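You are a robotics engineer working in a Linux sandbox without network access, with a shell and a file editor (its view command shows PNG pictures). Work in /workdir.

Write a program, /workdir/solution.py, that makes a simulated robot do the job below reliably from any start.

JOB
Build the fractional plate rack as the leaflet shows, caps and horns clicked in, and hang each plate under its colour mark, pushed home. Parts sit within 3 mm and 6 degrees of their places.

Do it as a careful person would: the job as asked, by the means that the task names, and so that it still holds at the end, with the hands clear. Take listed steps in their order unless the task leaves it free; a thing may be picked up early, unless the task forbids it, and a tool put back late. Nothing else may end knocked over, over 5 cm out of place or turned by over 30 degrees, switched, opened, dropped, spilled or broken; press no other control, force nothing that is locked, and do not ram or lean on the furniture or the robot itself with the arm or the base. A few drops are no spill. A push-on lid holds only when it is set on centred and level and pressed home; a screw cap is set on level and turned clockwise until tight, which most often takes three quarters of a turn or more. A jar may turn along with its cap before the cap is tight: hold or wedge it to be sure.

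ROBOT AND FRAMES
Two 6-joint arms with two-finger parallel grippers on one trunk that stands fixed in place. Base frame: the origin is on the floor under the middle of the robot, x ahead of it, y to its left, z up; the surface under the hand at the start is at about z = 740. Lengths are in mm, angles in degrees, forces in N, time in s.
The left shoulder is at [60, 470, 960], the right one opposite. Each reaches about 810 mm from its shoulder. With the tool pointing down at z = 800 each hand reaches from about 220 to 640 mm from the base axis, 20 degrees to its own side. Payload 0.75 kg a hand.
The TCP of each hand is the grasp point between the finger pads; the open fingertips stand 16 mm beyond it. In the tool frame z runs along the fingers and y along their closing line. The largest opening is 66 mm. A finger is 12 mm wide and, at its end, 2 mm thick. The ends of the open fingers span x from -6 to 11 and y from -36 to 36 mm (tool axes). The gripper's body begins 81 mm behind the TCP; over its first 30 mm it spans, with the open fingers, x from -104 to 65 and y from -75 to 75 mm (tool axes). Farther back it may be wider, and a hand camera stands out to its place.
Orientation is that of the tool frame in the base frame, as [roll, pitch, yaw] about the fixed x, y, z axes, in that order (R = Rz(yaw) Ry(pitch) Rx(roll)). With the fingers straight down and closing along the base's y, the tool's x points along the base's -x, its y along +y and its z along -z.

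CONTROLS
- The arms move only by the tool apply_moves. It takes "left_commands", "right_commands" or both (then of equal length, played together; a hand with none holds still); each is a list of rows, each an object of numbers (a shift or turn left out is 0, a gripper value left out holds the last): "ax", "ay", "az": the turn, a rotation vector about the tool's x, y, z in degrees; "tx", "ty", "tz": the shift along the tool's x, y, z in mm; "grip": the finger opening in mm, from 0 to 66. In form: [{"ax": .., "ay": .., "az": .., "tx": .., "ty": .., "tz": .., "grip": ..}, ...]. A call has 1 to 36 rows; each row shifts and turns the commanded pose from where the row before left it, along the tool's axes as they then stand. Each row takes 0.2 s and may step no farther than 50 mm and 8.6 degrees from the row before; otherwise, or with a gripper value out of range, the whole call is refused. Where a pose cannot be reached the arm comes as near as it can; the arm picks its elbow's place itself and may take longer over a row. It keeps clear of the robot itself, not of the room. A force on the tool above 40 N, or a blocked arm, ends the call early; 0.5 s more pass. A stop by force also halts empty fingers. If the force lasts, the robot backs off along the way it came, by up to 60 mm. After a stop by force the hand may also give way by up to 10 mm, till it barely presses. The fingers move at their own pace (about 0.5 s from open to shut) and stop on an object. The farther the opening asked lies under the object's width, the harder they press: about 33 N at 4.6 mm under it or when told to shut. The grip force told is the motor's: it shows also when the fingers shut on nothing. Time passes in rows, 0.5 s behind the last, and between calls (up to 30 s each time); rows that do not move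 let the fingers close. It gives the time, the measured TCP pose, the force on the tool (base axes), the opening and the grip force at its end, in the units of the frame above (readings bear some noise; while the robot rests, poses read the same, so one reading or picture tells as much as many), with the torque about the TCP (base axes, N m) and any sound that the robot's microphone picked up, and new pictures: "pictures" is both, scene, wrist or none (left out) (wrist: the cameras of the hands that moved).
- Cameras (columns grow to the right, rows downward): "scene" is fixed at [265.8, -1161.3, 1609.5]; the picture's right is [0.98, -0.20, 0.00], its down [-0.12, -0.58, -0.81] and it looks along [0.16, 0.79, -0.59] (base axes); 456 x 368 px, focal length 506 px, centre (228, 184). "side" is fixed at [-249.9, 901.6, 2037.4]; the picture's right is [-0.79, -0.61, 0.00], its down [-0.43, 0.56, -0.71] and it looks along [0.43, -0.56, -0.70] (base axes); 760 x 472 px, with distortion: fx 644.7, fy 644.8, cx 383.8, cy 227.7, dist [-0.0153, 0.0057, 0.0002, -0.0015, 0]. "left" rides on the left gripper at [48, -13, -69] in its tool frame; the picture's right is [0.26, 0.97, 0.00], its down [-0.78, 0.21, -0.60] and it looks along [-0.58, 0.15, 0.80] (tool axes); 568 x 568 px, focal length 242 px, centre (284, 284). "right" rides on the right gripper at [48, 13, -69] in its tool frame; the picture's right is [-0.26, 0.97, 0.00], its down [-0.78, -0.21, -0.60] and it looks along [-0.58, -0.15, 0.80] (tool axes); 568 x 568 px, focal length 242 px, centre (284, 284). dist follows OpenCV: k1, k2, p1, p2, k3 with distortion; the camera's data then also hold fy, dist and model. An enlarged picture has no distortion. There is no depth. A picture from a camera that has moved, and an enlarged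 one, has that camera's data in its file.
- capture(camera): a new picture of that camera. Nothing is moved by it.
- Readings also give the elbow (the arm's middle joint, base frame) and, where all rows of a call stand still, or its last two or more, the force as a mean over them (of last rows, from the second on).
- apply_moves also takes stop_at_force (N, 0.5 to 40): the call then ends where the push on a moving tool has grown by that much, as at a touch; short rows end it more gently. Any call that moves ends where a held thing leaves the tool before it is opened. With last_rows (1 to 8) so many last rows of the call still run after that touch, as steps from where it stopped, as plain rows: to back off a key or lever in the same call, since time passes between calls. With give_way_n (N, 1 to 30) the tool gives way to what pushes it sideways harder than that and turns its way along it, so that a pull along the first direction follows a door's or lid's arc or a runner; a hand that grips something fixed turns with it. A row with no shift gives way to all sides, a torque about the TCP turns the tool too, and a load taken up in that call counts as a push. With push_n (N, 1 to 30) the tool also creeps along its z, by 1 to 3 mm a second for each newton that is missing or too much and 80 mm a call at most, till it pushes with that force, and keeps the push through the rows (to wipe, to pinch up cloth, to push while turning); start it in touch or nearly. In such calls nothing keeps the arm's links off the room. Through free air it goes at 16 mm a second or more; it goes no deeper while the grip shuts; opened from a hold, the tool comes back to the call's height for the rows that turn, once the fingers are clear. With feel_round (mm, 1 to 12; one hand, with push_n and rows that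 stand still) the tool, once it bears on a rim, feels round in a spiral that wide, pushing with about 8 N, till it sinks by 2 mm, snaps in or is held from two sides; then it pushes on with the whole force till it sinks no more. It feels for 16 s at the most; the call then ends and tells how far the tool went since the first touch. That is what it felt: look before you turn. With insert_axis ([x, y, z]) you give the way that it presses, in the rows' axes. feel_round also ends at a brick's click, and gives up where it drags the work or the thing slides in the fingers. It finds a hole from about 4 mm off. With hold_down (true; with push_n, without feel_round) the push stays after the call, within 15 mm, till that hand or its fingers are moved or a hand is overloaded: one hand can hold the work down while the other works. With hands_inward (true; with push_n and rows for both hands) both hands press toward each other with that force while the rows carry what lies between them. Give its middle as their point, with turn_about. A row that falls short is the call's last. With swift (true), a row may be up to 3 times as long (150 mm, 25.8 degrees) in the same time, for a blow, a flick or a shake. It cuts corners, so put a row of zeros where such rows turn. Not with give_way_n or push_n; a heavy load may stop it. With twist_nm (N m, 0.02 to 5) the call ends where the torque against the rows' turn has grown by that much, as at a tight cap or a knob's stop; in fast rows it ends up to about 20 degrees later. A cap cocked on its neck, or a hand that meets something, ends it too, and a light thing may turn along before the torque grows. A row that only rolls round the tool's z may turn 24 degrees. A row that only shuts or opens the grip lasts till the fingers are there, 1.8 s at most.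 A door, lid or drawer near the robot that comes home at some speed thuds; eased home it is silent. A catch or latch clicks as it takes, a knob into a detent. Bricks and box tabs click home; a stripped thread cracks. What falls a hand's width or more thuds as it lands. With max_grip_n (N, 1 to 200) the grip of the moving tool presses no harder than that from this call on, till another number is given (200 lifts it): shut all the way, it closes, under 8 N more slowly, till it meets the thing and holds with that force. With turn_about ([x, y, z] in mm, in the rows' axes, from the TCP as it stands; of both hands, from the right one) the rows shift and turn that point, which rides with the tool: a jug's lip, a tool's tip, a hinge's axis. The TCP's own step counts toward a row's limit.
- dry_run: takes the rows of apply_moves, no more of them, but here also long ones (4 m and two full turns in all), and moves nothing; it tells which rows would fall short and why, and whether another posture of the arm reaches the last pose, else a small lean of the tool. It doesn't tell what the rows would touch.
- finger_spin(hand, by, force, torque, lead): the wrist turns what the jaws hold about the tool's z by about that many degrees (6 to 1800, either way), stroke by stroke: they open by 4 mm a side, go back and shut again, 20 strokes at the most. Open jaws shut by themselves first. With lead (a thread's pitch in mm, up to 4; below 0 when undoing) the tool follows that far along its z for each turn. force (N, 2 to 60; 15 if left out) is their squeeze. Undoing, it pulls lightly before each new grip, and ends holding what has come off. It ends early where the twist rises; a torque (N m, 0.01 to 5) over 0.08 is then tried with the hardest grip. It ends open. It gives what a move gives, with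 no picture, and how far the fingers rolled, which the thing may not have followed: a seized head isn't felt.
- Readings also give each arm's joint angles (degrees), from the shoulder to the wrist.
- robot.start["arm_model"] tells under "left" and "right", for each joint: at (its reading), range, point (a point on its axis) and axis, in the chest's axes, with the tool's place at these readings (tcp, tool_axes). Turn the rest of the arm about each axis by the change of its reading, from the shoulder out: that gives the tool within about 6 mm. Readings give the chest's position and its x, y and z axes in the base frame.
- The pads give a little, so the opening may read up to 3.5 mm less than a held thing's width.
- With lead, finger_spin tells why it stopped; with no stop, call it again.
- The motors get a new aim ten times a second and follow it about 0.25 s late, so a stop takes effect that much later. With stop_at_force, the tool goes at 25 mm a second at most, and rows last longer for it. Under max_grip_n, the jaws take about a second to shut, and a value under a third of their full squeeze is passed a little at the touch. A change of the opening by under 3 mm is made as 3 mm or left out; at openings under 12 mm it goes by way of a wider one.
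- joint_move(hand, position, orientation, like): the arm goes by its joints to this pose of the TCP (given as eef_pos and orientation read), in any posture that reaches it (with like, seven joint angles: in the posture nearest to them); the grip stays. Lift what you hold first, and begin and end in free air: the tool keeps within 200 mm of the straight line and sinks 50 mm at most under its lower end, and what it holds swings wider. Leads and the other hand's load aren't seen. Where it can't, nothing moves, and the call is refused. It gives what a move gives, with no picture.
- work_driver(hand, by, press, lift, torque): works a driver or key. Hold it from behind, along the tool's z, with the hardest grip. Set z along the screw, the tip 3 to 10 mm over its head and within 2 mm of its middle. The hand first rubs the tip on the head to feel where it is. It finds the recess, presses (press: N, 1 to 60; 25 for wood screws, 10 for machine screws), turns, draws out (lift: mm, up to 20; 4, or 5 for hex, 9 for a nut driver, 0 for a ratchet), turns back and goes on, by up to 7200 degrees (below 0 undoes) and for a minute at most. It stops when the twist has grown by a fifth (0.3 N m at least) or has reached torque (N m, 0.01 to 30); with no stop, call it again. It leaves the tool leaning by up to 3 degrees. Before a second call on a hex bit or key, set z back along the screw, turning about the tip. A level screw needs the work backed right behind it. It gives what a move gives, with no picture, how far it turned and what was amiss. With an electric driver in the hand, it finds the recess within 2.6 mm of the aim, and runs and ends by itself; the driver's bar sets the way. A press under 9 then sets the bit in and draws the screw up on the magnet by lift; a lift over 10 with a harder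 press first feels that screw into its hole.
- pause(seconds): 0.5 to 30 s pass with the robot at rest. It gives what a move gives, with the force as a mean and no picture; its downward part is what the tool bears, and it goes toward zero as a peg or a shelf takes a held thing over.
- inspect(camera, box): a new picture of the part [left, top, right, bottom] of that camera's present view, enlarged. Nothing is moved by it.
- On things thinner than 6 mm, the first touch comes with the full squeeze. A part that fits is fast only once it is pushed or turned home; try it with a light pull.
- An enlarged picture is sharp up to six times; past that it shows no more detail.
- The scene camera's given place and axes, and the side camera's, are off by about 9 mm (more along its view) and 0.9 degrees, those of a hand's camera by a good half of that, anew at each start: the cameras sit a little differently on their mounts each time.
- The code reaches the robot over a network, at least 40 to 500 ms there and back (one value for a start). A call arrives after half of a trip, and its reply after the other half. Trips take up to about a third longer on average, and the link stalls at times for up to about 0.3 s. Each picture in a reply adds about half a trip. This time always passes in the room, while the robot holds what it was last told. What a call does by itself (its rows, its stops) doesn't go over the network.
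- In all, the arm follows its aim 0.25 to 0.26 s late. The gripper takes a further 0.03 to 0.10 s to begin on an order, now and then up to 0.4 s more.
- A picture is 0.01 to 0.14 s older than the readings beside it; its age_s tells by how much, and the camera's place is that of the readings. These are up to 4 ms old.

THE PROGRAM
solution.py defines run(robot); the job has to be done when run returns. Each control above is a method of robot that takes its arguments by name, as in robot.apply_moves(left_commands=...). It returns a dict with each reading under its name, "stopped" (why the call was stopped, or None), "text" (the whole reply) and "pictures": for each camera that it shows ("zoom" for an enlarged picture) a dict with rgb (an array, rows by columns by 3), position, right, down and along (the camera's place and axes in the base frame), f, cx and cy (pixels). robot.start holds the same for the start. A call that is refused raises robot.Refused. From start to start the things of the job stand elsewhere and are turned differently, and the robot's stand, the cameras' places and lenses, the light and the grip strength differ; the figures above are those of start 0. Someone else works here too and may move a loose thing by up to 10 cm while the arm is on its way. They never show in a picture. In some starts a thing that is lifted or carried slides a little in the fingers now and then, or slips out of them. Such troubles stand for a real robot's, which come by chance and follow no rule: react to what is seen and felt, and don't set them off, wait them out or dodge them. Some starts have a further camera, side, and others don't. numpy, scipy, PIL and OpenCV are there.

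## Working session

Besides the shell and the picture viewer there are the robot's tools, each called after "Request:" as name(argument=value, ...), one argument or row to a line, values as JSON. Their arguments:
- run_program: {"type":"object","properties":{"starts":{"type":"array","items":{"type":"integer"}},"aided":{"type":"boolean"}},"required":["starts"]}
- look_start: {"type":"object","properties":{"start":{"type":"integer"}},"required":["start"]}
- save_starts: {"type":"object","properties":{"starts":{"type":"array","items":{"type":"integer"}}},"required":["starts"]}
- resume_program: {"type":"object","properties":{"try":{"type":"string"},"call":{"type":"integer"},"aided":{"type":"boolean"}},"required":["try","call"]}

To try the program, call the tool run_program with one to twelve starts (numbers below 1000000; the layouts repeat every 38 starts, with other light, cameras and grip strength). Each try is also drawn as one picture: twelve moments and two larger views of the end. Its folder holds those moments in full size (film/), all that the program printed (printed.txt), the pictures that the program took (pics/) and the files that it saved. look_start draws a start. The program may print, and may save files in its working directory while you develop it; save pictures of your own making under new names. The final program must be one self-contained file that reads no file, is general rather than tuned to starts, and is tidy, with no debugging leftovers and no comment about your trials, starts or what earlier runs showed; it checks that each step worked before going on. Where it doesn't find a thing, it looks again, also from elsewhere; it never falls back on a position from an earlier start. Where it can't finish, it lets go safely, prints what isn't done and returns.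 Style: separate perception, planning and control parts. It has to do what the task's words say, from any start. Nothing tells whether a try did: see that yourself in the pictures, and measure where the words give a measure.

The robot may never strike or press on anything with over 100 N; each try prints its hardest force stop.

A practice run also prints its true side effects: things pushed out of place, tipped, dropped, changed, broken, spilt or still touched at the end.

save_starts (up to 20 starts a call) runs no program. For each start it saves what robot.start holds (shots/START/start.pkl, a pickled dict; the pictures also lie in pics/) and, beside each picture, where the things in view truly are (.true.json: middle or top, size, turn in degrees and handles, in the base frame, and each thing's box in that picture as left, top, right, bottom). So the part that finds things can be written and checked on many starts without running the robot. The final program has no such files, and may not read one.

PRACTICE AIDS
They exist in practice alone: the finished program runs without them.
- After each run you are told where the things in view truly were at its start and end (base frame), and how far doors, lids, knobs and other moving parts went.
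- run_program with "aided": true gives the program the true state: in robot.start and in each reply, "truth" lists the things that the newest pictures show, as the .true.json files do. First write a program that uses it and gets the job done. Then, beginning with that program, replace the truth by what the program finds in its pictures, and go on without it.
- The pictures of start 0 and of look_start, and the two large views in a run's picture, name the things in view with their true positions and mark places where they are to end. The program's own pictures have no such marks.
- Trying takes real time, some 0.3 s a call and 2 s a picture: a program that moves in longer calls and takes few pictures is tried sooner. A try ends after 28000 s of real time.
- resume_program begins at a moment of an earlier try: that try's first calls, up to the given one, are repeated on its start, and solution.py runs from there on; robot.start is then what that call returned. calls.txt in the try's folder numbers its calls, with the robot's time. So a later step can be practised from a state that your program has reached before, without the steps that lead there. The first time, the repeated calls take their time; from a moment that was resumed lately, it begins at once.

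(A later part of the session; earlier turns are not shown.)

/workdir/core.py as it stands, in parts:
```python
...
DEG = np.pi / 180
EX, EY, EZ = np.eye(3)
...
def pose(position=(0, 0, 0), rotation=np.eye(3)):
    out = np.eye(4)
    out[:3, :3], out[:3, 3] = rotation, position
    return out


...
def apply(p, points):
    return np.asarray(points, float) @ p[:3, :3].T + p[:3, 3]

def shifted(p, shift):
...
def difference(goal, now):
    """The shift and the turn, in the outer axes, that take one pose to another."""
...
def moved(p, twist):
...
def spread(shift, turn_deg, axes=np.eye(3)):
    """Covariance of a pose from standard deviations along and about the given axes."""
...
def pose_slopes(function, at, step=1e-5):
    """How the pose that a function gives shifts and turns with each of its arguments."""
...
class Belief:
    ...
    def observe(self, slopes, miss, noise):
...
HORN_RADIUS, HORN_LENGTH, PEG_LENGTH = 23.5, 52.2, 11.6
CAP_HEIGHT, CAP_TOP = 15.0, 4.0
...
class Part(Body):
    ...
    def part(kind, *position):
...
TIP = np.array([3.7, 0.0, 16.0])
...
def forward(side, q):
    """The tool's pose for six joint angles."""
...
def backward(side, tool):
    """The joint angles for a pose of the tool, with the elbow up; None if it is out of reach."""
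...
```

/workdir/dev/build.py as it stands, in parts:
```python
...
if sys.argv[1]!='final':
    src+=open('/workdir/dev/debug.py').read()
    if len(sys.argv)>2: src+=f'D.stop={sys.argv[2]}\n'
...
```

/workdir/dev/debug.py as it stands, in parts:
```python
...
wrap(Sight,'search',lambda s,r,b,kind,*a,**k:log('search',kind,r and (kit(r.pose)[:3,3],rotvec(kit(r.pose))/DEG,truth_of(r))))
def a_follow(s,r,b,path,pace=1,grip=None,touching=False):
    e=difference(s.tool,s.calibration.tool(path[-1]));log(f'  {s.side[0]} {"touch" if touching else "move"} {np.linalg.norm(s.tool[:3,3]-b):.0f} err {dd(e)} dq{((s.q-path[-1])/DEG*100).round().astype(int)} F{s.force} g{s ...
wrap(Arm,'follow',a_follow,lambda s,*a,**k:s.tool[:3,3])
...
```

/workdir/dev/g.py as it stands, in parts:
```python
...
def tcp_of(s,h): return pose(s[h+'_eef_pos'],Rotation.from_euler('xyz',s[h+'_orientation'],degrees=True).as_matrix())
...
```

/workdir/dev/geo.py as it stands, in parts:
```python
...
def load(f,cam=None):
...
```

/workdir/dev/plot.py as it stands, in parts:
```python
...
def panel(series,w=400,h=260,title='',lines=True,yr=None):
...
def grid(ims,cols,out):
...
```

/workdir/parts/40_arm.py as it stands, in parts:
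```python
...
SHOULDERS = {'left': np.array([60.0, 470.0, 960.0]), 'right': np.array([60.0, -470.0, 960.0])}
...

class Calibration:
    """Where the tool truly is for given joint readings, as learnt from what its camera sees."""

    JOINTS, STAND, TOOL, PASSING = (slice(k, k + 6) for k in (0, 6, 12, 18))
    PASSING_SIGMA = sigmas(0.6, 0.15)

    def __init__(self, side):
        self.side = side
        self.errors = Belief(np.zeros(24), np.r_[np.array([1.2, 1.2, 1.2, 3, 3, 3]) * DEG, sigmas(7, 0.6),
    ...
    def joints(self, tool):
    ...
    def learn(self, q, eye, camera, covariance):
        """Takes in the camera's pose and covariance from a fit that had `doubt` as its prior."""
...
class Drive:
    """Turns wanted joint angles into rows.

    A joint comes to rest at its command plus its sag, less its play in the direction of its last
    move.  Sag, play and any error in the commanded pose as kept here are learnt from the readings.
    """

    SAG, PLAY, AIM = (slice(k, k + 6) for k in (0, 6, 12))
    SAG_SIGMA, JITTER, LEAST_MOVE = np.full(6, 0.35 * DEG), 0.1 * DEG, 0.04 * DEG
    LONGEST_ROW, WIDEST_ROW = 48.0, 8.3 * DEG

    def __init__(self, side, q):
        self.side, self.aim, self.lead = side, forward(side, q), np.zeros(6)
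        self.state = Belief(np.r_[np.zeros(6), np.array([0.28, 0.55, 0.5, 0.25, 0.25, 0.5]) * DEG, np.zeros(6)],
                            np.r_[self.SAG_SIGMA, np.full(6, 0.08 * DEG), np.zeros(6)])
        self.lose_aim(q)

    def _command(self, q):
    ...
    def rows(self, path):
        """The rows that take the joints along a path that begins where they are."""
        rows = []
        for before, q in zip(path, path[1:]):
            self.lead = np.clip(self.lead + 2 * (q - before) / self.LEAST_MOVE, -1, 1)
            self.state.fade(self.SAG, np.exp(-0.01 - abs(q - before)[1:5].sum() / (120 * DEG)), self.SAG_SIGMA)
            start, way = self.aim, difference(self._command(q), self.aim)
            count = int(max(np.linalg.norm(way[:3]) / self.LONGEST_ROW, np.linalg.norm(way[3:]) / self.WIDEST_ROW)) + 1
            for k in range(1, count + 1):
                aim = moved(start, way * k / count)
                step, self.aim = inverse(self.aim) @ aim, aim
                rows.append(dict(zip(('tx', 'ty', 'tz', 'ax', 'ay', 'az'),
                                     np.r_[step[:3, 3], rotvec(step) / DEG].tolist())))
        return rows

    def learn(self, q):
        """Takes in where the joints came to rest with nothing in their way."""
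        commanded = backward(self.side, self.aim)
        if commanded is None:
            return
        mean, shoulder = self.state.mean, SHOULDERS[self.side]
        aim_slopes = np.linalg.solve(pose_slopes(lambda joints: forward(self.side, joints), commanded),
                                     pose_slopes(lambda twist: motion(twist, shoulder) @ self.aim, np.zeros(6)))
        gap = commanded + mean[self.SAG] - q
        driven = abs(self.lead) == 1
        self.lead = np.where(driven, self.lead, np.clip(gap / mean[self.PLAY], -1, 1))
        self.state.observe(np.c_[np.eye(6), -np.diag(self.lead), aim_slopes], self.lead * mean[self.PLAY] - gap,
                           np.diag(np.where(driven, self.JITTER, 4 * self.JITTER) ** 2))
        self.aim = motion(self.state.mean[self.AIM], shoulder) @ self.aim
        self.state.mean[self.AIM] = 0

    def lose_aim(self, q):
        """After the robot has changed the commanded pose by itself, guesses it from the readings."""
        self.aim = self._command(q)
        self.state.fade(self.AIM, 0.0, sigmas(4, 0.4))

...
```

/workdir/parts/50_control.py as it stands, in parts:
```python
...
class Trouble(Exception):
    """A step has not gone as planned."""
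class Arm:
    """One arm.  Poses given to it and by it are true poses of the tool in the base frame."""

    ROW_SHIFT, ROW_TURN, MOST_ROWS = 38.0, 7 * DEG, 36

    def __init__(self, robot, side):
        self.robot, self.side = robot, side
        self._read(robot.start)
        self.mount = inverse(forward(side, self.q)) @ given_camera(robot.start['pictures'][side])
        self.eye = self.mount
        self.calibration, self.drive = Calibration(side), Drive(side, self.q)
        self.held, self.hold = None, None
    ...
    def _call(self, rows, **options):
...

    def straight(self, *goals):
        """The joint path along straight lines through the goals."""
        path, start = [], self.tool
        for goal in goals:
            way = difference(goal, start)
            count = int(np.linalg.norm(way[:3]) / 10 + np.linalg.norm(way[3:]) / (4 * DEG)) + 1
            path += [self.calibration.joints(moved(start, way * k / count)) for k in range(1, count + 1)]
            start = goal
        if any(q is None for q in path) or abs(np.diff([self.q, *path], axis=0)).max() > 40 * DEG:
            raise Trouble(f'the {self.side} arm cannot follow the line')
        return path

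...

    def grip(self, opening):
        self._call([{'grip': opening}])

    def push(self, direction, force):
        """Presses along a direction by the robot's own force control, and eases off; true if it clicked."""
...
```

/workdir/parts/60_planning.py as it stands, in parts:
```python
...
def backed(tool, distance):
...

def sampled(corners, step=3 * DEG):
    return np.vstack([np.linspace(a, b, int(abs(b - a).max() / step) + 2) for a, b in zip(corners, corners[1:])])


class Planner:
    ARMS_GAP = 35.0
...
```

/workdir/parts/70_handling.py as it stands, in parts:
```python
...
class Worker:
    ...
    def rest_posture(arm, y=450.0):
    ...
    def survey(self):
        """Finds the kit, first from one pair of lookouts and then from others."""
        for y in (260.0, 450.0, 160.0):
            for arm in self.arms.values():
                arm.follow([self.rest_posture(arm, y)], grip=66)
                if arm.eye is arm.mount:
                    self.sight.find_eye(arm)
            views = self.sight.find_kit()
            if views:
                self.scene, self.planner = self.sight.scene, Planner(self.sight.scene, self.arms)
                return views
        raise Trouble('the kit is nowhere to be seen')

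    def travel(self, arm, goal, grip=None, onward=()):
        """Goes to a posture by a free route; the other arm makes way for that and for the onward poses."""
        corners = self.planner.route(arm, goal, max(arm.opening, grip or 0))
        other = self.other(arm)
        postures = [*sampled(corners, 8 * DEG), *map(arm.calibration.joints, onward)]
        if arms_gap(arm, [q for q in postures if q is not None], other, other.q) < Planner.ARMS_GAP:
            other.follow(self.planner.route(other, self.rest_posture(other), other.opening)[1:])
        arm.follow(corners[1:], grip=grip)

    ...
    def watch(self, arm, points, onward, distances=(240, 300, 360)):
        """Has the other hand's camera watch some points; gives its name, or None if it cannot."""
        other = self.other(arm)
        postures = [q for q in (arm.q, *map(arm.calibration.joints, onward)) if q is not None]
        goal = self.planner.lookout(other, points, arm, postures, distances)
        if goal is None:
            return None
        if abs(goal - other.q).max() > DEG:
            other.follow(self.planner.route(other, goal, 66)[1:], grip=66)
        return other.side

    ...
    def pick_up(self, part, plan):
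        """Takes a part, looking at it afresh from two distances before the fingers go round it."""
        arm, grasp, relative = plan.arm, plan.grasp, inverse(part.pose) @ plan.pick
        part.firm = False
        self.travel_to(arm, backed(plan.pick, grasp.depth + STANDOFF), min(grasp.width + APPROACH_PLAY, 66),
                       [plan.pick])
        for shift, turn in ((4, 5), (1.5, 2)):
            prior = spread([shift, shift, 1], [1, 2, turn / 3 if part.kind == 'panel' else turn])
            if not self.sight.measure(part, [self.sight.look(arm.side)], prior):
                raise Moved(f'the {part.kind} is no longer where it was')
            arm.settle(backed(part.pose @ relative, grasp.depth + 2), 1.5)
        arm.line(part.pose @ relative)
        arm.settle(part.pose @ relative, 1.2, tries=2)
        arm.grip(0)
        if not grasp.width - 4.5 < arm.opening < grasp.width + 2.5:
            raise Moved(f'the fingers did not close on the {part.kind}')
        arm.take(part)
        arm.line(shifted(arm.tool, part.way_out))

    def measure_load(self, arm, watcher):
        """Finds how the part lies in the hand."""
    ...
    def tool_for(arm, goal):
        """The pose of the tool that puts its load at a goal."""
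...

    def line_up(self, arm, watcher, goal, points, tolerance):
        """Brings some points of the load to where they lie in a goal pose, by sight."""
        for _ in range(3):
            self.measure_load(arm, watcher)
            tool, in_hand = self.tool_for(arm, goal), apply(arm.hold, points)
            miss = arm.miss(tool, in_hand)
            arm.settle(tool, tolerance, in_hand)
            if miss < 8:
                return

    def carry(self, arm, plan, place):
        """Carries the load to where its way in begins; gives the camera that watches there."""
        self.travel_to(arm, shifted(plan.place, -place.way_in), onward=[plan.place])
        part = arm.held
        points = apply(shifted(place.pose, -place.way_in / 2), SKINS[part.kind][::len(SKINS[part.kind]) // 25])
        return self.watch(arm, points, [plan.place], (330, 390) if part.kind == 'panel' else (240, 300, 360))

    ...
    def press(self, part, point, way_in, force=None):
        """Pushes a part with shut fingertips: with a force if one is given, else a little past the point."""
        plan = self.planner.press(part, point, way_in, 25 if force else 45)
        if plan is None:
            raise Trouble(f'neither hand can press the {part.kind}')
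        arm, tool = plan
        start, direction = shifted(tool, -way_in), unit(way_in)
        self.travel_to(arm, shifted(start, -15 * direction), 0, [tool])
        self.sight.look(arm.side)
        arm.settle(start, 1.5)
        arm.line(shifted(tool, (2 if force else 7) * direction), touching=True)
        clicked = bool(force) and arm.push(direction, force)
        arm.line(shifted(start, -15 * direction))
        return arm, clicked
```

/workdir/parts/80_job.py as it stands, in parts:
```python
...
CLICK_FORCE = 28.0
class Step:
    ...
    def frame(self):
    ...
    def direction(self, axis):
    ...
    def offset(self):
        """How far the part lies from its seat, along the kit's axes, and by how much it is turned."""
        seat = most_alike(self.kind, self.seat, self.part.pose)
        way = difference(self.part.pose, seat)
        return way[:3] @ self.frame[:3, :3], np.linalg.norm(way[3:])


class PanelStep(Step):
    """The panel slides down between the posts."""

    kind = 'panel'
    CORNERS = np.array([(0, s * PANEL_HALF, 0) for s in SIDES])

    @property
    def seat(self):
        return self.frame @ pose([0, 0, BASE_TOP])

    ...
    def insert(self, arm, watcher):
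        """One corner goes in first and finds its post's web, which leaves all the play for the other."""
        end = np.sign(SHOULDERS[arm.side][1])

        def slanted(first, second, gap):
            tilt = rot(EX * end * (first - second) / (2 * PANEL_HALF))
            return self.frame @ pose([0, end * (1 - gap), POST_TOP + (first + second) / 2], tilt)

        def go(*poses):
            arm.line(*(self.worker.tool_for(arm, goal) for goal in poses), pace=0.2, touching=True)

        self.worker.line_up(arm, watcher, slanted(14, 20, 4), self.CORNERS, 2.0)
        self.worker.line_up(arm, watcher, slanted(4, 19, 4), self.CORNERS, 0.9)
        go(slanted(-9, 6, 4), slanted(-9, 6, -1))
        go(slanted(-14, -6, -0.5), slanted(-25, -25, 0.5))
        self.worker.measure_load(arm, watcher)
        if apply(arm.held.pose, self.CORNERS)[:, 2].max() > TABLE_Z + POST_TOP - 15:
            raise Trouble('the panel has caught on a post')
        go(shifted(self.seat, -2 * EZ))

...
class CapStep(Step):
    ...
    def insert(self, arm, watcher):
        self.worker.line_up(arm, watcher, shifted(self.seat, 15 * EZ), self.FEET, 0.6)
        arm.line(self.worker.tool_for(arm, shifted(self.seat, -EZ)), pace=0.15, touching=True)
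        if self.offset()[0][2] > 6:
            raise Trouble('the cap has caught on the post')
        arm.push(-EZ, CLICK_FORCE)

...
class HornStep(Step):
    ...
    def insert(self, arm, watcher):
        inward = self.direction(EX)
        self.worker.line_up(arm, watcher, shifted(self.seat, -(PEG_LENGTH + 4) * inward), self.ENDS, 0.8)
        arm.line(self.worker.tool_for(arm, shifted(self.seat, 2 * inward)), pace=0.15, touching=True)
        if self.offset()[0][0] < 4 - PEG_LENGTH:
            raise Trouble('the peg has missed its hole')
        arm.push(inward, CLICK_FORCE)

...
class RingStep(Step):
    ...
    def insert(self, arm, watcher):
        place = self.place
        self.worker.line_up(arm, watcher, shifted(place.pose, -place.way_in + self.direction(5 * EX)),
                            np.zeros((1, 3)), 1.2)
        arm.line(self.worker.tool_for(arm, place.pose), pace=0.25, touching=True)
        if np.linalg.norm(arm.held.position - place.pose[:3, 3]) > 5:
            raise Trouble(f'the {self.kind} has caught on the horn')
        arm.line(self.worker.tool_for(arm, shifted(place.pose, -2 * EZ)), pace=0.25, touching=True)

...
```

View /workdir/tmp/a.png

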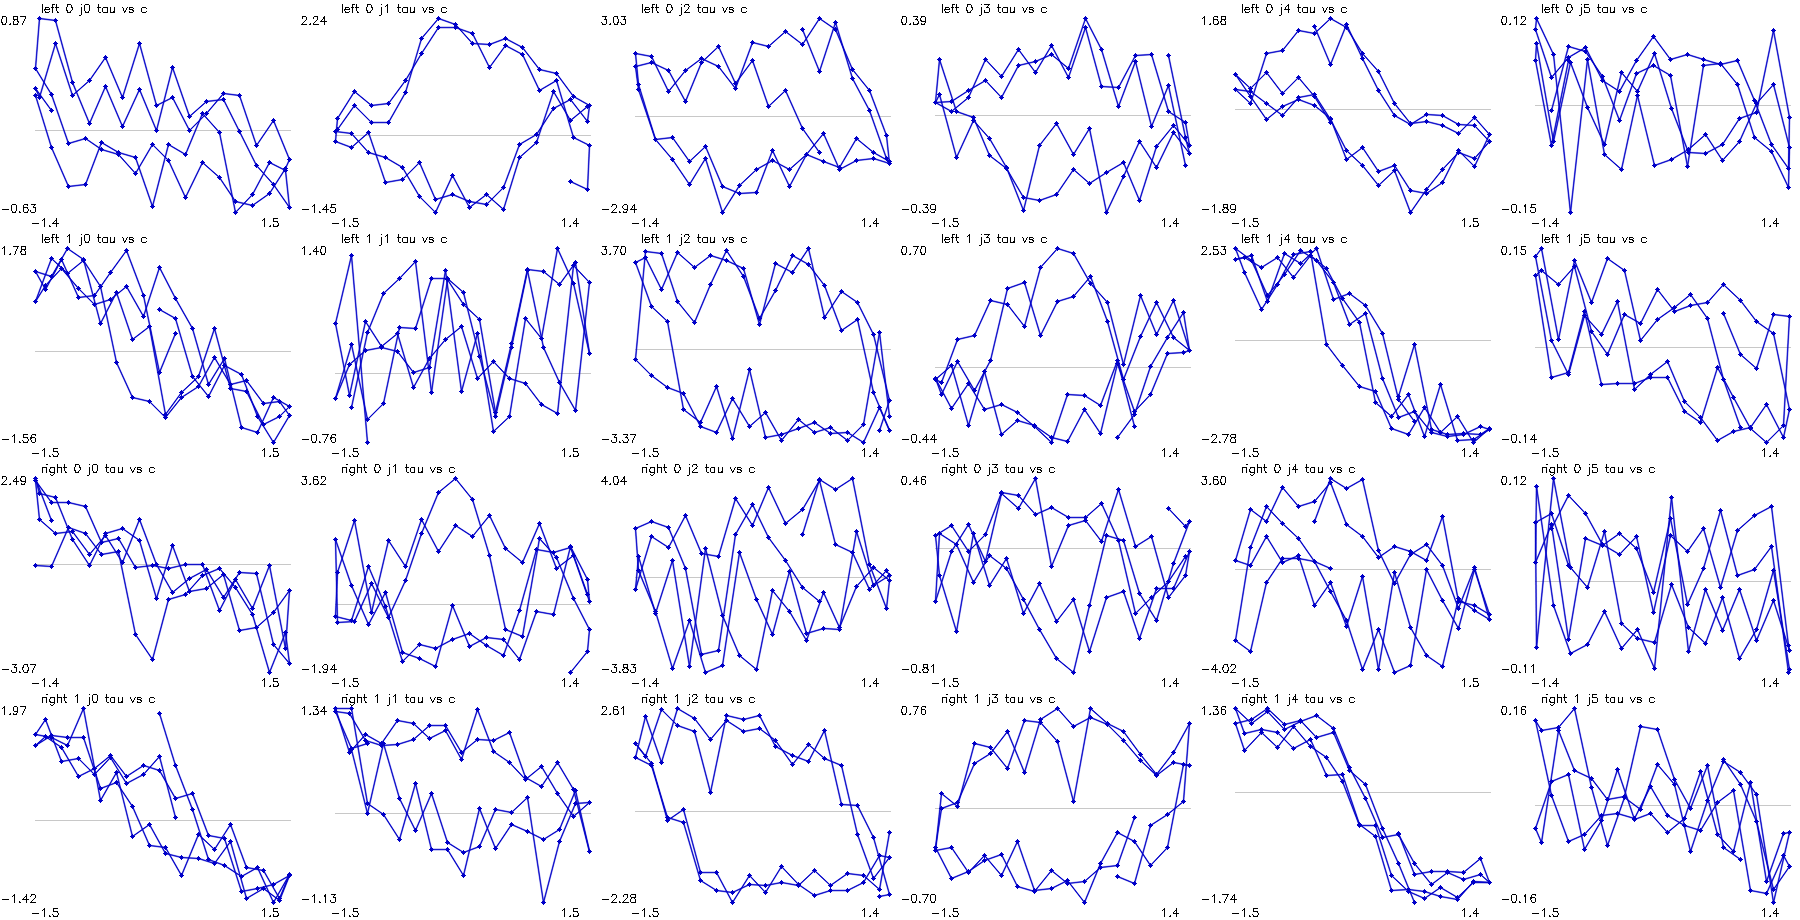

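```bash
cd /workdir && cat > tmp/id3.py <<'E'
from g import *
from plot import *
L=pickle.load(open('runs/012_start2/log.pkl','rb'))
tags=np.array([e['tag'] for e in L]);big=np.nonzero(tags=='big')[0]
W=np.array([.1,.25,.4,.55,.75,1.0])
def feats(h):
    z=np.zeros((6,len(W)));prev=L[0]['paths'][h][-1]/DEG;out=[]
    for e in L:
        for c in e['paths'][h]/DEG:
            z=np.clip(z+(c-prev)[:,None],-W,W);prev=c
        out.append(z.copy())
    return np.array(out)
for h in ('left','right'):
  q=np.array([backward(h,tcp_of(e['r'],h)) for e in L])/DEG;c=np.array([e['paths'][h][-1] for e in L])/DEG;Z=feats(h)
  for a,b in ((big[0]+3,big[1]),(big[1]+3,len(L))):
    I=np.arange(a,b);R=[]
    print(h,c[a].round())
    for j in range(6):
        from scipy.optimize import nnls
        A=np.c_[-Z[I,j],np.ones(len(I)),-np.ones(len(I))];w=nnls(A,(q-c)[I,j])[0];r=(q-c)[I,j]-A@w;R.append(r)
        print('  j',j,'w',w[:-2],'sag %.2f'%(w[-2]-w[-1]),'rms',{t:round(float(r[tags[I]==t].std()),2) for t in('stair','jump','slow','dither')},'ac %.2f'%np.corrcoef(r[1:],r[:-1])[0,1])
    R=np.array(R).T;Jm=pose_slopes(lambda j:forward(h,j),c[a]*DEG);X=(R*DEG)@Jm.T*[1,1,1,57.3,57.3,57.3]
    print('  cart',{t:X[tags[I]==t].std(0) for t in('stair','jump','slow','dither')})
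    print(np.corrcoef(R.T)[np.triu_indices(6,1)])
E
./py tmp/id3.py
```

```text
left [ -6.  11. 116.  11.  50.  19.]
  j 0 w [0.37 0.71 0.25 0.   0.   0.  ] sag -0.09 rms {'stair': 0.1, 'jump': 0.09, 'slow': 0.1, 'dither': 0.06} ac 0.20
  j 1 w [0.15 0.03 0.25 0.79 0.   0.  ] sag 0.07 rms {'stair': 0.1, 'jump': 0.08, 'slow': 0.09, 'dither': 0.06} ac 0.55
  j 2 w [0.07 0.56 0.3  0.28 0.   0.03] sag 0.11 rms {'stair': 0.1, 'jump': 0.11, 'slow': 0.13, 'dither': 0.07} ac 0.58
  j 3 w [0.45 0.22 0.   0.   0.   0.04] sag -0.34 rms {'stair': 0.16, 'jump': 0.17, 'slow': 0.17, 'dither': 0.15} ac 0.07
  j 4 w [0.06 0.26 0.   0.   0.03 0.  ] sag -0.15 rms {'stair': 0.15, 'jump': 0.14, 'slow': 0.17, 'dither': 0.16} ac 0.50
  j 5 w [0.71 0.47 0.   0.01 0.06 0.  ] sag 0.14 rms {'stair': 0.18, 'jump': 0.25, 'slow': 0.2, 'dither': 0.18} ac 0.14
  cart {'stair': array([0.52, 0.47, 0.59, 0.12, 0.18, 0.14]), 'jump': array([0.64, 0.47, 0.54, 0.11, 0.16, 0.18]), 'slow': array([0.63, 0.54, 0.66, 0.13, 0.15, 0.17]), 'dither': array([0.65, 0.45, 0.32, 0.11, 0.18, 0.13])}
[ 0.06  0.12 -0.63 -0.02  0.53 -0.21 -0.05  0.08 -0.01  0.13 -0.74 -0.12 -0.19 -0.68  0.18]
left [ -0.  29.  71. -29.  61. -99.]
  j 0 w [0.12 0.81 0.22 0.   0.   0.  ] sag 0.13 rms {'stair': 0.07, 'jump': 0.11, 'slow': 0.08, 'dither': 0.07} ac 0.20
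  j 1 w [0.28 0.   0.   0.38 0.52 0.15] sag 0.43 rms {'stair': 0.08, 'jump': 0.13, 'slow': 0.19, 'dither': 0.08} ac 0.76
  j 2 w [0.81 0.47 0.36 0.09 0.   0.  ] sag 0.09 rms {'stair': 0.18, 'jump': 0.22, 'slow': 0.29, 'dither': 0.13} ac 0.53
  j 3 w [0.88 0.12 0.   0.   0.   0.  ] sag -0.29 rms {'stair': 0.19, 'jump': 0.16, 'slow': 0.15, 'dither': 0.15} ac 0.15
  j 4 w [0.74 0.16 0.   0.   0.   0.  ] sag 0.12 rms {'stair': 0.17, 'jump': 0.22, 'slow': 0.23, 'dither': 0.15} ac -0.04
  j 5 w [1.01 0.42 0.   0.   0.   0.03] sag 0.28 rms {'stair': 0.17, 'jump': 0.15, 'slow': 0.21, 'dither': 0.15} ac 0.29
  cart {'stair': array([0.52, 0.54, 0.86, 0.15, 0.16, 0.12]), 'jump': array([0.7 , 0.97, 1.07, 0.14, 0.19, 0.17]), 'slow': array([0.83, 0.8 , 1.04, 0.13, 0.18, 0.16]), 'dither': array([0.66, 0.74, 1.24, 0.11, 0.2 , 0.1 ])}
[-0.06  0.03 -0.38  0.11  0.4  -0.67  0.12  0.37 -0.29 -0.34 -0.62  0.35  0.24 -0.53 -0.2 ]
right [ 19.  41.  48.  36.  70. 115.]
  j 0 w [0.64 0.3  0.54 0.   0.   0.  ] sag -0.28 rms {'stair': 0.06, 'jump': 0.1, 'slow': 0.07, 'dither': 0.05} ac 0.08
  j 1 w [0.38 0.   0.   0.56 0.42 0.05] sag 0.58 rms {'stair': 0.13, 'jump': 0.19, 'slow': 0.25, 'dither': 0.19} ac 0.89
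  j 2 w [0.   0.58 0.   0.   0.18 0.  ] sag 0.16 rms {'stair': 0.24, 'jump': 0.3, 'slow': 0.42, 'dither': 0.2} ac 0.81
  j 3 w [0.56 0.   0.   0.19 0.   0.  ] sag 0.56 rms {'stair': 0.14, 'jump': 0.12, 'slow': 0.19, 'dither': 0.12} ac 0.18
  j 4 w [0.85 0.03 0.   0.01 0.12 0.  ] sag 0.21 rms {'stair': 0.2, 'jump': 0.21, 'slow': 0.28, 'dither': 0.21} ac 0.29
  j 5 w [0.61 0.15 0.   0.   0.23 0.  ] sag -0.11 rms {'stair': 0.16, 'jump': 0.19, 'slow': 0.22, 'dither': 0.18} ac 0.35
  cart {'stair': array([0.65, 0.6 , 1.54, 0.16, 0.24, 0.14]), 'jump': array([0.78, 1.  , 2.01, 0.14, 0.26, 0.17]), 'slow': array([1.  , 0.56, 2.12, 0.19, 0.29, 0.18]), 'dither': array([0.73, 0.52, 1.76, 0.13, 0.23, 0.13])}
[ 0.02 -0.02 -0.37 -0.01  0.2  -0.84 -0.24  0.52  0.48  0.23 -0.63 -0.52 -0.33 -0.48  0.49]
right [  5.  19. 116. -69.  46. -39.]
  j 0 w [0.39 0.46 0.51 0.   0.   0.  ] sag -0.17 rms {'stair': 0.08, 'jump': 0.08, 'slow': 0.08, 'dither': 0.08} ac 0.53
  j 1 w [0.11 0.   0.04 0.79 0.17 0.04] sag -0.14 rms {'stair': 0.08, 'jump': 0.08, 'slow': 0.1, 'dither': 0.07} ac 0.57
  j 2 w [0.   0.31 0.54 0.17 0.01 0.06] sag 0.81 rms {'stair': 0.13, 'jump': 0.14, 'slow': 0.14, 'dither': 0.11} ac 0.69
  j 3 w [0.7  0.   0.09 0.   0.   0.  ] sag 1.04 rms {'stair': 0.26, 'jump': 0.17, 'slow': 0.29, 'dither': 0.22} ac 0.14
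  j 4 w [0.74 0.   0.   0.   0.08 0.  ] sag -1.09 rms {'stair': 0.16, 'jump': 0.15, 'slow': 0.16, 'dither': 0.12} ac 0.45
  j 5 w [0.71 0.4  0.   0.08 0.   0.  ] sag -0.15 rms {'stair': 0.26, 'jump': 0.23, 'slow': 0.3, 'dither': 0.19} ac 0.28
  cart {'stair': array([0.55, 0.51, 0.55, 0.15, 0.14, 0.17]), 'jump': array([0.78, 0.62, 0.64, 0.13, 0.18, 0.16]), 'slow': array([0.66, 0.42, 0.96, 0.13, 0.18, 0.15]), 'dither': array([0.7 , 0.75, 0.58, 0.14, 0.11, 0.17])}
[ 0.27 -0.33 -0.09  0.59  0.16 -0.45 -0.03  0.38  0.02 -0.38 -0.56  0.39  0.18 -0.76 -0.09]
```

```bash
cd /workdir && cat >> tmp/id3.py <<'E'
ims=[]
for h in ('left','right'):
  q=np.array([backward(h,tcp_of(e['r'],h)) for e in L])/DEG;c=np.array([e['paths'][h][-1] for e in L])/DEG;Z=feats(h)
  Wt=np.array([[.35,.55,.38,0,0,0],[.2,0,0,.65,.3,.05],[.1,.45,.35,.15,0,0],[.7,.1,0,0,0,0],[.7,.1,0,0,0,0],[.7,.4,0,0,0,0]])
  R=q-c+(Z*Wt).sum(-1);t=np.array([e['r']['time_s'] for e in L])
  X=np.array([difference(tcp_of(e['r'],h),forward(h,e['paths'][h][-1]))[:3] for e in L])
  ims+= [panel([(t[1:],R[1:,j]) for j in js],900,230,f'{h} {js}') for js in((0,1,2),(3,4,5))]
  ims+= [panel([(t[1:],X[1:,j]) for j in range(3)],900,230,f'{h} raw xyz'),panel([(t[1:],np.array([(pose_slopes(lambda j:forward(h,j),cc*DEG)@r*DEG)[j] for cc,r in zip(c[1:],R[1:])])) for j in range(3)],900,230,f'{h} resid xyz')]
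grid(ims,2,'tmp/a.png')
E
./py tmp/id3.py >/dev/null
```

```text
(no output)
```

View /workdir/tmp/a.png

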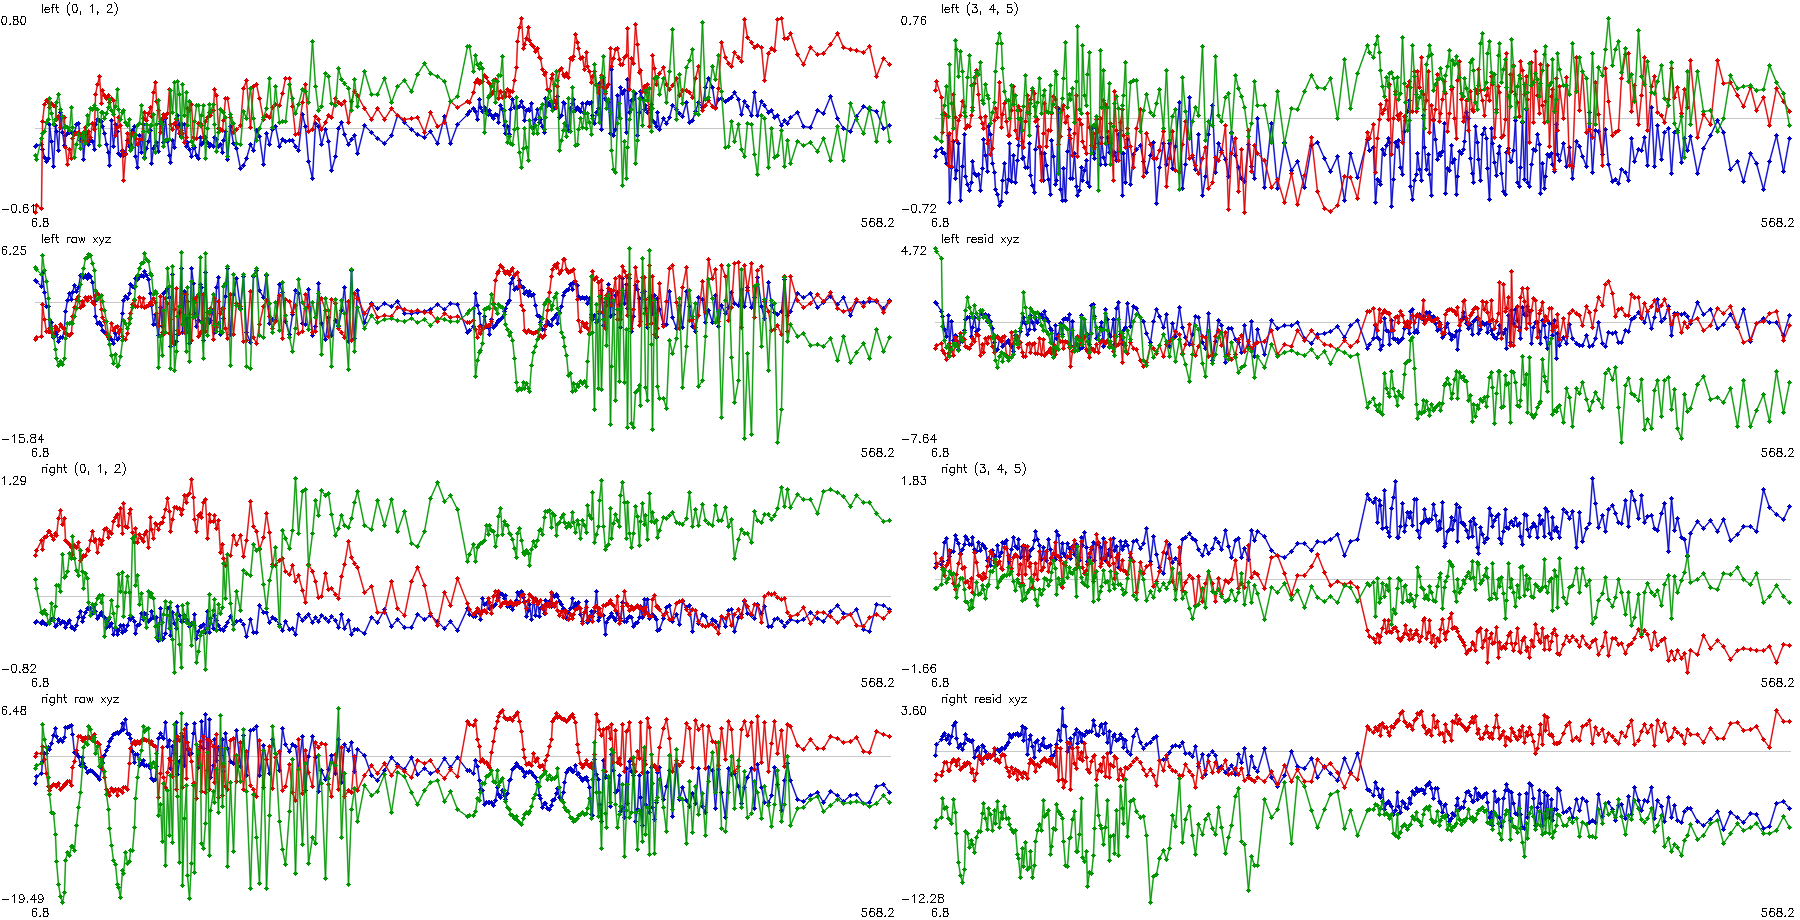

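```bash
cd /workdir
python3 - <<'E'
f='parts/40_arm.py';s=open(f).read()
s=s.replace("""    SAG_SIGMA, JITTER, LEAST_MOVE = np.full(6, 0.35 * DEG), 0.1 * DEG, 0.04 * DEG
""","""    SAG_SIGMA, JITTER, LEAST_MOVE = np.full(6, 0.35 * DEG), 0.06 * DEG, 0.15 * DEG
    TREMOR, DRIFT = spread(0.55, 0.15), spread(0.3, 0.03)
""")
s=s.replace("""np.array([0.28, 0.55, 0.5, 0.25, 0.25, 0.5]) * DEG, np.zeros(6)],
                            np.r_[self.SAG_SIGMA, np.full(6, 0.08 * DEG), np.zeros(6)])""","""np.array([0.33, 0.68, 0.38, 0.12, 0.1, 0.22]) * DEG, np.zeros(6)],
                            np.r_[self.SAG_SIGMA, np.array([4, 10, 6, 3, 3, 4]) * 0.01 * DEG, np.zeros(6)])""")
s=s.replace("np.exp(-0.01 - abs(q - before)[1:5].sum() / (120 * DEG))","np.exp(-abs(q - before)[1:5].sum() / (120 * DEG))")
a=s.index("        mean, shoulder = self.state.mean, SHOULDERS[self.side]");b=s.index("    def lose_aim")
s=s[:a]+'''        mean, to_joints = self.state.mean, np.linalg.inv(pose_slopes(partial(forward, self.side), commanded))
        gap = commanded + mean[self.SAG] - q
        driven = abs(self.lead) == 1
        self.lead = np.where(driven, self.lead, np.clip(gap / mean[self.PLAY], -1, 1))
        self.state.covariance[self.AIM, self.AIM] += self.DRIFT
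        self.state.observe(np.c_[np.eye(6), -np.diag(self.lead), to_joints], self.lead * mean[self.PLAY] - gap,
                           to_joints @ self.TREMOR @ to_joints.T + np.diag(np.where(driven, 1, 5) * self.JITTER) ** 2)
        self.aim = moved(self.aim, self.state.mean[self.AIM])
        self.state.mean[self.AIM] = 0

'''+s[b:]
open(f,'w').write(s)

f='parts/50_control.py';s=open(f).read()
a=s.index("    def straight(self");b=s.index("    def grip(self")
s=s[:a]+'''    def _straight(self, start, goal):
        """The joint path along a straight line."""
        way = difference(goal, start)
        count = int(np.linalg.norm(way[:3]) / 10 + np.linalg.norm(way[3:]) / (4 * DEG)) + 1
        path = [self.calibration.joints(moved(start, way * k / count)) for k in range(count + 1)]
        if any(q is None for q in path) or abs(np.diff(path, axis=0)).max() > 40 * DEG:
            raise Trouble(f'the {self.side} arm cannot follow the line')
        return path

    def _timed(self, corners, pace):
        """A joint path cut into rows, eased in and out."""
        dense = sampled(corners)
        tools = [forward(self.side, q) for q in dense]
        steps = np.array([difference(b, a) for a, b in zip(tools, tools[1:])])
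        length = np.r_[0, np.cumsum(1e-6 + np.maximum.reduce([
            np.linalg.norm(steps[:, :3], axis=1) / self.ROW_SHIFT, np.linalg.norm(steps[:, 3:], axis=1) / self.ROW_TURN,
            abs(np.diff(dense, axis=0)).max(1) / (1.5 * self.ROW_TURN)]))] / pace
        speed = np.ones(int(length[-1] + 2.5))
        speed[0], speed[-2:] = 0.5, (0.5, 0.2)
        times = np.cumsum(speed) * length[-1] / speed.sum()
        return np.array([np.interp(times, length, angles) for angles in dense.T]).T

    def follow(self, *legs, pace=1.0, grip=None, touching=False):
        """Goes along joint paths; `touching` says that the hand or its load may end on something."""
        rows = self.drive.rows(np.vstack([self.q, *(self._timed(leg, pace) for leg in legs)]))
        if grip is not None:
            rows[0]['grip'] = grip
        for first in range(0, len(rows), self.MOST_ROWS):
            if not self._call(rows[first:first + self.MOST_ROWS]):
                raise Trouble(f'the {self.side} arm {self.reply["stopped"]}')
        if not touching:
            self.drive.learn(self.q)

    def line(self, *goals, pace=0.5, grip=None, touching=False):
        legs = [self._straight(start, goal) for start, goal in zip([self.tool, *goals], goals)]
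        self.follow(*legs, pace=pace, grip=grip, touching=touching)

    def miss(self, goal, direction, points=(TIP,)):
        """The farthest that any of some points of the tool's frame lies from its goal, mainly across a direction."""
        gaps = apply(goal, points) - apply(self.tool, points)
        return np.linalg.norm(gaps - 0.6 * np.outer(gaps @ direction, direction), axis=1).max()

    def settle(self, goal, direction, tolerance, points=(TIP,), tries=4):
        """Comes up to a pose in free air along a direction, so that the joints' play is taken up for going on."""
        for _ in range(tries):
            behind = (goal[:3, 3] - self.tool[:3, 3]) @ direction
            self.line(*([shifted(goal, -self.RUN_UP * direction)] if behind < self.RUN_UP else []), goal)
            if self.miss(goal, direction, points) < tolerance:
                break

'''+s[b:]
s=s.replace("ROW_SHIFT, ROW_TURN, MOST_ROWS = 38.0, 7 * DEG, 36","ROW_SHIFT, ROW_TURN, MOST_ROWS, RUN_UP = 38.0, 7 * DEG, 36, 7.0")
open(f,'w').write(s)

f='parts/60_planning.py';s=open(f).read()
smp='''def sampled(corners, step=3 * DEG):
    return np.vstack([np.linspace(a, b, int(abs(b - a).max() / step) + 2) for a, b in zip(corners, corners[1:])])


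'''
s=s.replace(smp,'');open(f,'w').write(s)
f='parts/40_arm.py';s=open(f).read();s=s.replace("class Calibration:",smp+"class Calibration:");open(f,'w').write(s)

f='parts/70_handling.py';s=open(f).read()
s=s.replace("arm.follow([self.rest_posture(arm, y)], grip=66)","arm.follow([arm.q, self.rest_posture(arm, y)], grip=66)")
s=s.replace("other.opening)[1:])","other.opening))").replace("corners[1:], grip","corners, grip").replace("goal, 66)[1:], grip","goal, 66), grip")
s=s.replace("""        for shift, turn in ((4, 5), (1.5, 2)):""","""        for shift, turn, back in ((4, 5, grasp.depth + 2), (1.5, 2, 0)):""")
s=s.replace("""            arm.settle(backed(part.pose @ relative, grasp.depth + 2), 1.5)
        arm.line(part.pose @ relative)
        arm.settle(part.pose @ relative, 1.2, tries=2)
""","""            arm.settle(backed(part.pose @ relative, back), plan.pick[:3, 2], 1.6 if back == 0 else 2.5)
""")
a=s.index("    def line_up");b=s.index("    def carry")
s=s[:a]+'''    def line_up(self, arm, watcher, goal, direction, points, tolerance):
        """Brings some points of the load, by sight and along a direction, to where they lie in a goal pose."""
        for _ in range(3):
            self.measure_load(arm, watcher)
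            tool, in_hand = self.tool_for(arm, goal), apply(arm.hold, points)
            if arm.miss(tool, direction, in_hand) < 10:
                break
            arm.line(shifted(tool, -arm.RUN_UP * direction))
        arm.settle(tool, direction, tolerance, in_hand)

'''+s[b:]
s=s.replace("arm.settle(start, 1.5)","arm.settle(start, direction, 1.5)")
open(f,'w').write(s)

f='parts/80_job.py';s=open(f).read()
s=s.replace("""        self.worker.line_up(arm, watcher, slanted(14, 20, 4), self.CORNERS, 2.0)
        self.worker.line_up(arm, watcher, slanted(4, 19, 4), self.CORNERS, 0.9)
""","""        self.worker.line_up(arm, watcher, slanted(5, 20, 4), -EZ, self.CORNERS, 1.3)
""")
a=s.index("        self.worker.line_up(arm, watcher, shifted(self.seat, 15 * EZ)");b=s.index("        arm.push(-EZ, CLICK_FORCE)")
s=s[:a]+'''        self.worker.line_up(arm, watcher, shifted(self.seat, 15 * EZ), -EZ, self.FEET, 1.0)
        self.feel_in(arm, -EZ, CAP_HEIGHT - CAP_TOP, [EX])
'''+s[b:]
a=s.index("        self.worker.line_up(arm, watcher, shifted(self.seat, -(PEG");b=s.index("        arm.push(inward, CLICK_FORCE)")
s=s[:a]+'''        self.worker.line_up(arm, watcher, shifted(self.seat, -(PEG_LENGTH + 4) * inward), inward, self.ENDS, 1.2)
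        self.feel_in(arm, inward, PEG_LENGTH, [EY, EZ])
'''+s[b:]
s=s.replace("""                            np.zeros((1, 3)), 1.2)""","""                            self.direction(EX), np.zeros((1, 3)), 1.5)""")
s=s.replace('''        return way[:3] @ self.frame[:3, :3], np.linalg.norm(way[3:])
''','''        return way[:3] @ self.frame[:3, :3], np.linalg.norm(way[3:])

    def feel_in(self, arm, inward, depth, across):
        """Leads the held part into a fit of some depth; where it bears on the rim, sways it across till it sinks."""
        seated = self.worker.tool_for(arm, self.seat)
        sways = [[0 * EX]] + [[self.direction(s * wide * axis) for s in (-1, 1, 0)] for wide in (2, 3.5) for axis in across]
        for sway in sways:
            arm.line(*(shifted(seated, aside) for aside in sway), pace=0.1, touching=True)
            if (seated[:3, 3] - arm.tool[:3, 3]) @ inward < depth - 4:
                return
        raise Trouble(f'the {self.kind} has caught on its way in')
''')
open(f,'w').write(s)
f='dev/debug.py';s=open(f).read()
s=s.replace("def a_follow(s,r,b,path,pace=1,grip=None,touching=False):\n","def a_follow(s,r,b,*legs,pace=1,grip=None,touching=False):\n    path=legs[-1]\n")
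open(f,'w').write(s)
E
./py dev/build.py dev 4
```

```text
(no output)
```

Request:
run_program(
  starts=[0],
  aided=true,
)

```text
start 0: the program ran to its end; ended at 269 s after 126 calls; force stops 2, the hardest at 40 N; side effects: none; picture: runs/013_start0/film.png
truly, at the start (base frame, mm): plywood back panel middle [595.0, -120.0, 796.0], turned -90.0 degrees; rubber bumper middle [415.0, -512.0, 779.0], turned -90.0 degrees; orange eighth-kilo plate middle [415.0, 143.0, 788.0], turned -90.0 degrees; orange eighth-kilo plate middle [487.0, 143.0, 788.0], turned -90.0 degrees; orange eighth-kilo plate middle [451.0, 263.0, 788.0], turned -90.0 degrees; orange eighth-kilo plate middle [523.0, 263.0, 788.0], turned -90.0 degrees; rubber bumper middle [451.0, -512.0, 779.0], turned -90.0 degrees; teal quarter-kilo plate middle [451.0, 142.0, 792.0], turned -90.0 degrees; teal quarter-kilo plate middle [559.0, 142.0, 792.0], turned -90.0 degrees; teal quarter-kilo plate middle [415.0, 262.0, 792.0], turned -90.0 degrees; teal quarter-kilo plate middle [559.0, 262.0, 792.0], turned -90.0 degrees; rubber bumper middle [487.0, -512.0, 779.0], turned -90.0 degrees; white half-kilo plate middle [523.0, 142.0, 796.0], turned -90.0 degrees; white half-kilo plate middle [487.0, 262.0, 796.0], turned -90.0 degrees; channel cap middle [454.0, -352.0, 747.0], turned -42.0 degrees; channel cap middle [667.0, -331.0, 747.0], turned -62.0 degrees
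truly, at the end (base frame, mm): plywood back panel middle [489.0, -119.0, 802.0], turned -90.0 degrees; rubber bumper middle [415.0, -512.0, 779.0], turned -90.0 degrees; orange eighth-kilo plate middle [415.0, 143.0, 788.0], turned -90.0 degrees; orange eighth-kilo plate middle [487.0, 143.0, 788.0], turned -90.0 degrees; orange eighth-kilo plate middle [451.0, 263.0, 788.0], turned -90.0 degrees; orange eighth-kilo plate middle [523.0, 263.0, 788.0], turned -90.0 degrees; rubber bumper middle [451.0, -512.0, 779.0], turned -90.0 degrees; teal quarter-kilo plate middle [451.0, 142.0, 792.0], turned -90.0 degrees; teal quarter-kilo plate middle [559.0, 142.0, 792.0], turned -90.0 degrees; teal quarter-kilo plate middle [415.0, 262.0, 792.0], turned -90.0 degrees; teal quarter-kilo plate middle [559.0, 262.0, 792.0], turned -90.0 degrees; rubber bumper middle [487.0, -512.0, 779.0], turned -90.0 degrees; white half-kilo plate middle [523.0, 142.0, 796.0], turned -90.0 degrees; white half-kilo plate middle [487.0, 262.0, 796.0], turned -90.0 degrees; channel cap middle [490.0, 47.0, 850.0], turned 90.0 degrees; channel cap middle [490.0, -287.0, 850.0], turned -89.0 degrees
]    bear left q0.68/529 [-0.2  1.3  0.1  0.   0.  -0.1]
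[116 246s]    TEXT left hand out of reach, approached as far as the arm can: row 2 (row 2: the arm would meet the robot's body; short by 10.0 mm and 1.0 degrees) | stops so far: 2, the hardest at 40 N
[116 246s]   l move 10 err [-0.1 14.9 -0.   0.2  1.4  1.9] dq[  38 -189  323 -179   27  -84] F[-1.1  4.5  2.9] g0.0
[117 248s]    TEXT left hand out of reach, approached as far as the arm can: row 1 (row 1: the arm would meet the robot's body; short by 11.0 mm and 1.0 degrees) | stops so far: 2, the hardest at 40 N
[117 248s]   l move 0 err [-0.3 14.6 -0.2  0.2  1.4  1.8] dq[  36 -189  328 -171   20  -89] F[-2.7  6.3  2.4] g0.0
[118 249s]    TEXT left hand out of reach, approached as far as the arm can: row 1 (row 1: the arm would meet the robot's body; short by 10.0 mm and 1.0 degrees) | stops so far: 2, the hardest at 40 N
[118 249s]   l move 0 err [-0.3 14.5 -0.2  0.2  1.4  1.8] dq[  36 -188  325 -172   20  -87] F[-1.2  5.2  3.8] g0.0
[119 250s]    TEXT left hand out of reach, approached as far as the arm can: row 1 (row 1: the arm would meet the robot's body; short by 11.0 mm and 1.0 degrees) | stops so far: 2, the hardest at 40 N
[119 250s]   l move 0 err [-0.4 14.4 -0.3  0.2  1.4  1.8] dq[  35 -185  322 -173   21  -86] F[-0.9  4.9  3. ] g0.0
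[120 252s]    TEXT stops so far: 2, the hardest at 40 N
[120 252s]   l touch 22 err [-2.6 11.9  0.1  0.3  0.7  1.2] dq[   7 -171  332  -91   45 -112] F[-4.2  8.8  4.3] g0.0
[121 257s]    TEXT stops so far: 2, the hardest at 40 N
[121 257s]   l push 28.0 moved [ 57.2 -16.7   3.1  -0.2  -0.4  -1.4] F[-21.6  20.8  12.3] g0.0
[122 261s]    TEXT stops so far: 2, the hardest at 40 N
[122 261s]   l push 1 moved [ 6.2  5.8 -4.6  0.1  0.4 -0.1] F[-4.4  1.4  2.2] g0.0
[123 264s]    TEXT stops so far: 2, the hardest at 40 N
[123 264s]   l move 84 err [16.2  9.3 -2.   0.1  1.   2.8] dq[ 191   54 -166 -158    1  146] F[  4.1 -10.6  -7.7] g0.0
[124 268s]    TEXT stops so far: 2, the hardest at 40 N
[124 268s]   r move 435 err [ 2.1 -1.7 -2.  -0.9 -0.7  0.1] dq[   5   27   16 -103   20    5] F[ -3.2 -10.5  -1.4] g65.8
[125 268s]    bear left q0.65/493 [-0.2  1.  -0.   0.   0.  -0.2]
[126 268s]    bear right q0.70/684 [ 0.3  0.2 -1.   0.  -0.  -0.1]
[126 268s]    meas horn q0.07/296 d[-1.6  0.3  0.3 -0.  -0.3  0.1] sd[1.2 0.9 0.7] at [-34.2 112.5  69.6] r[17.3 -0.3  0.2]  BAD
[126 268s] === STEP 4 the horn under the teal mark
[126 268s] stopped for practice
[126 268s] cpu 18
```

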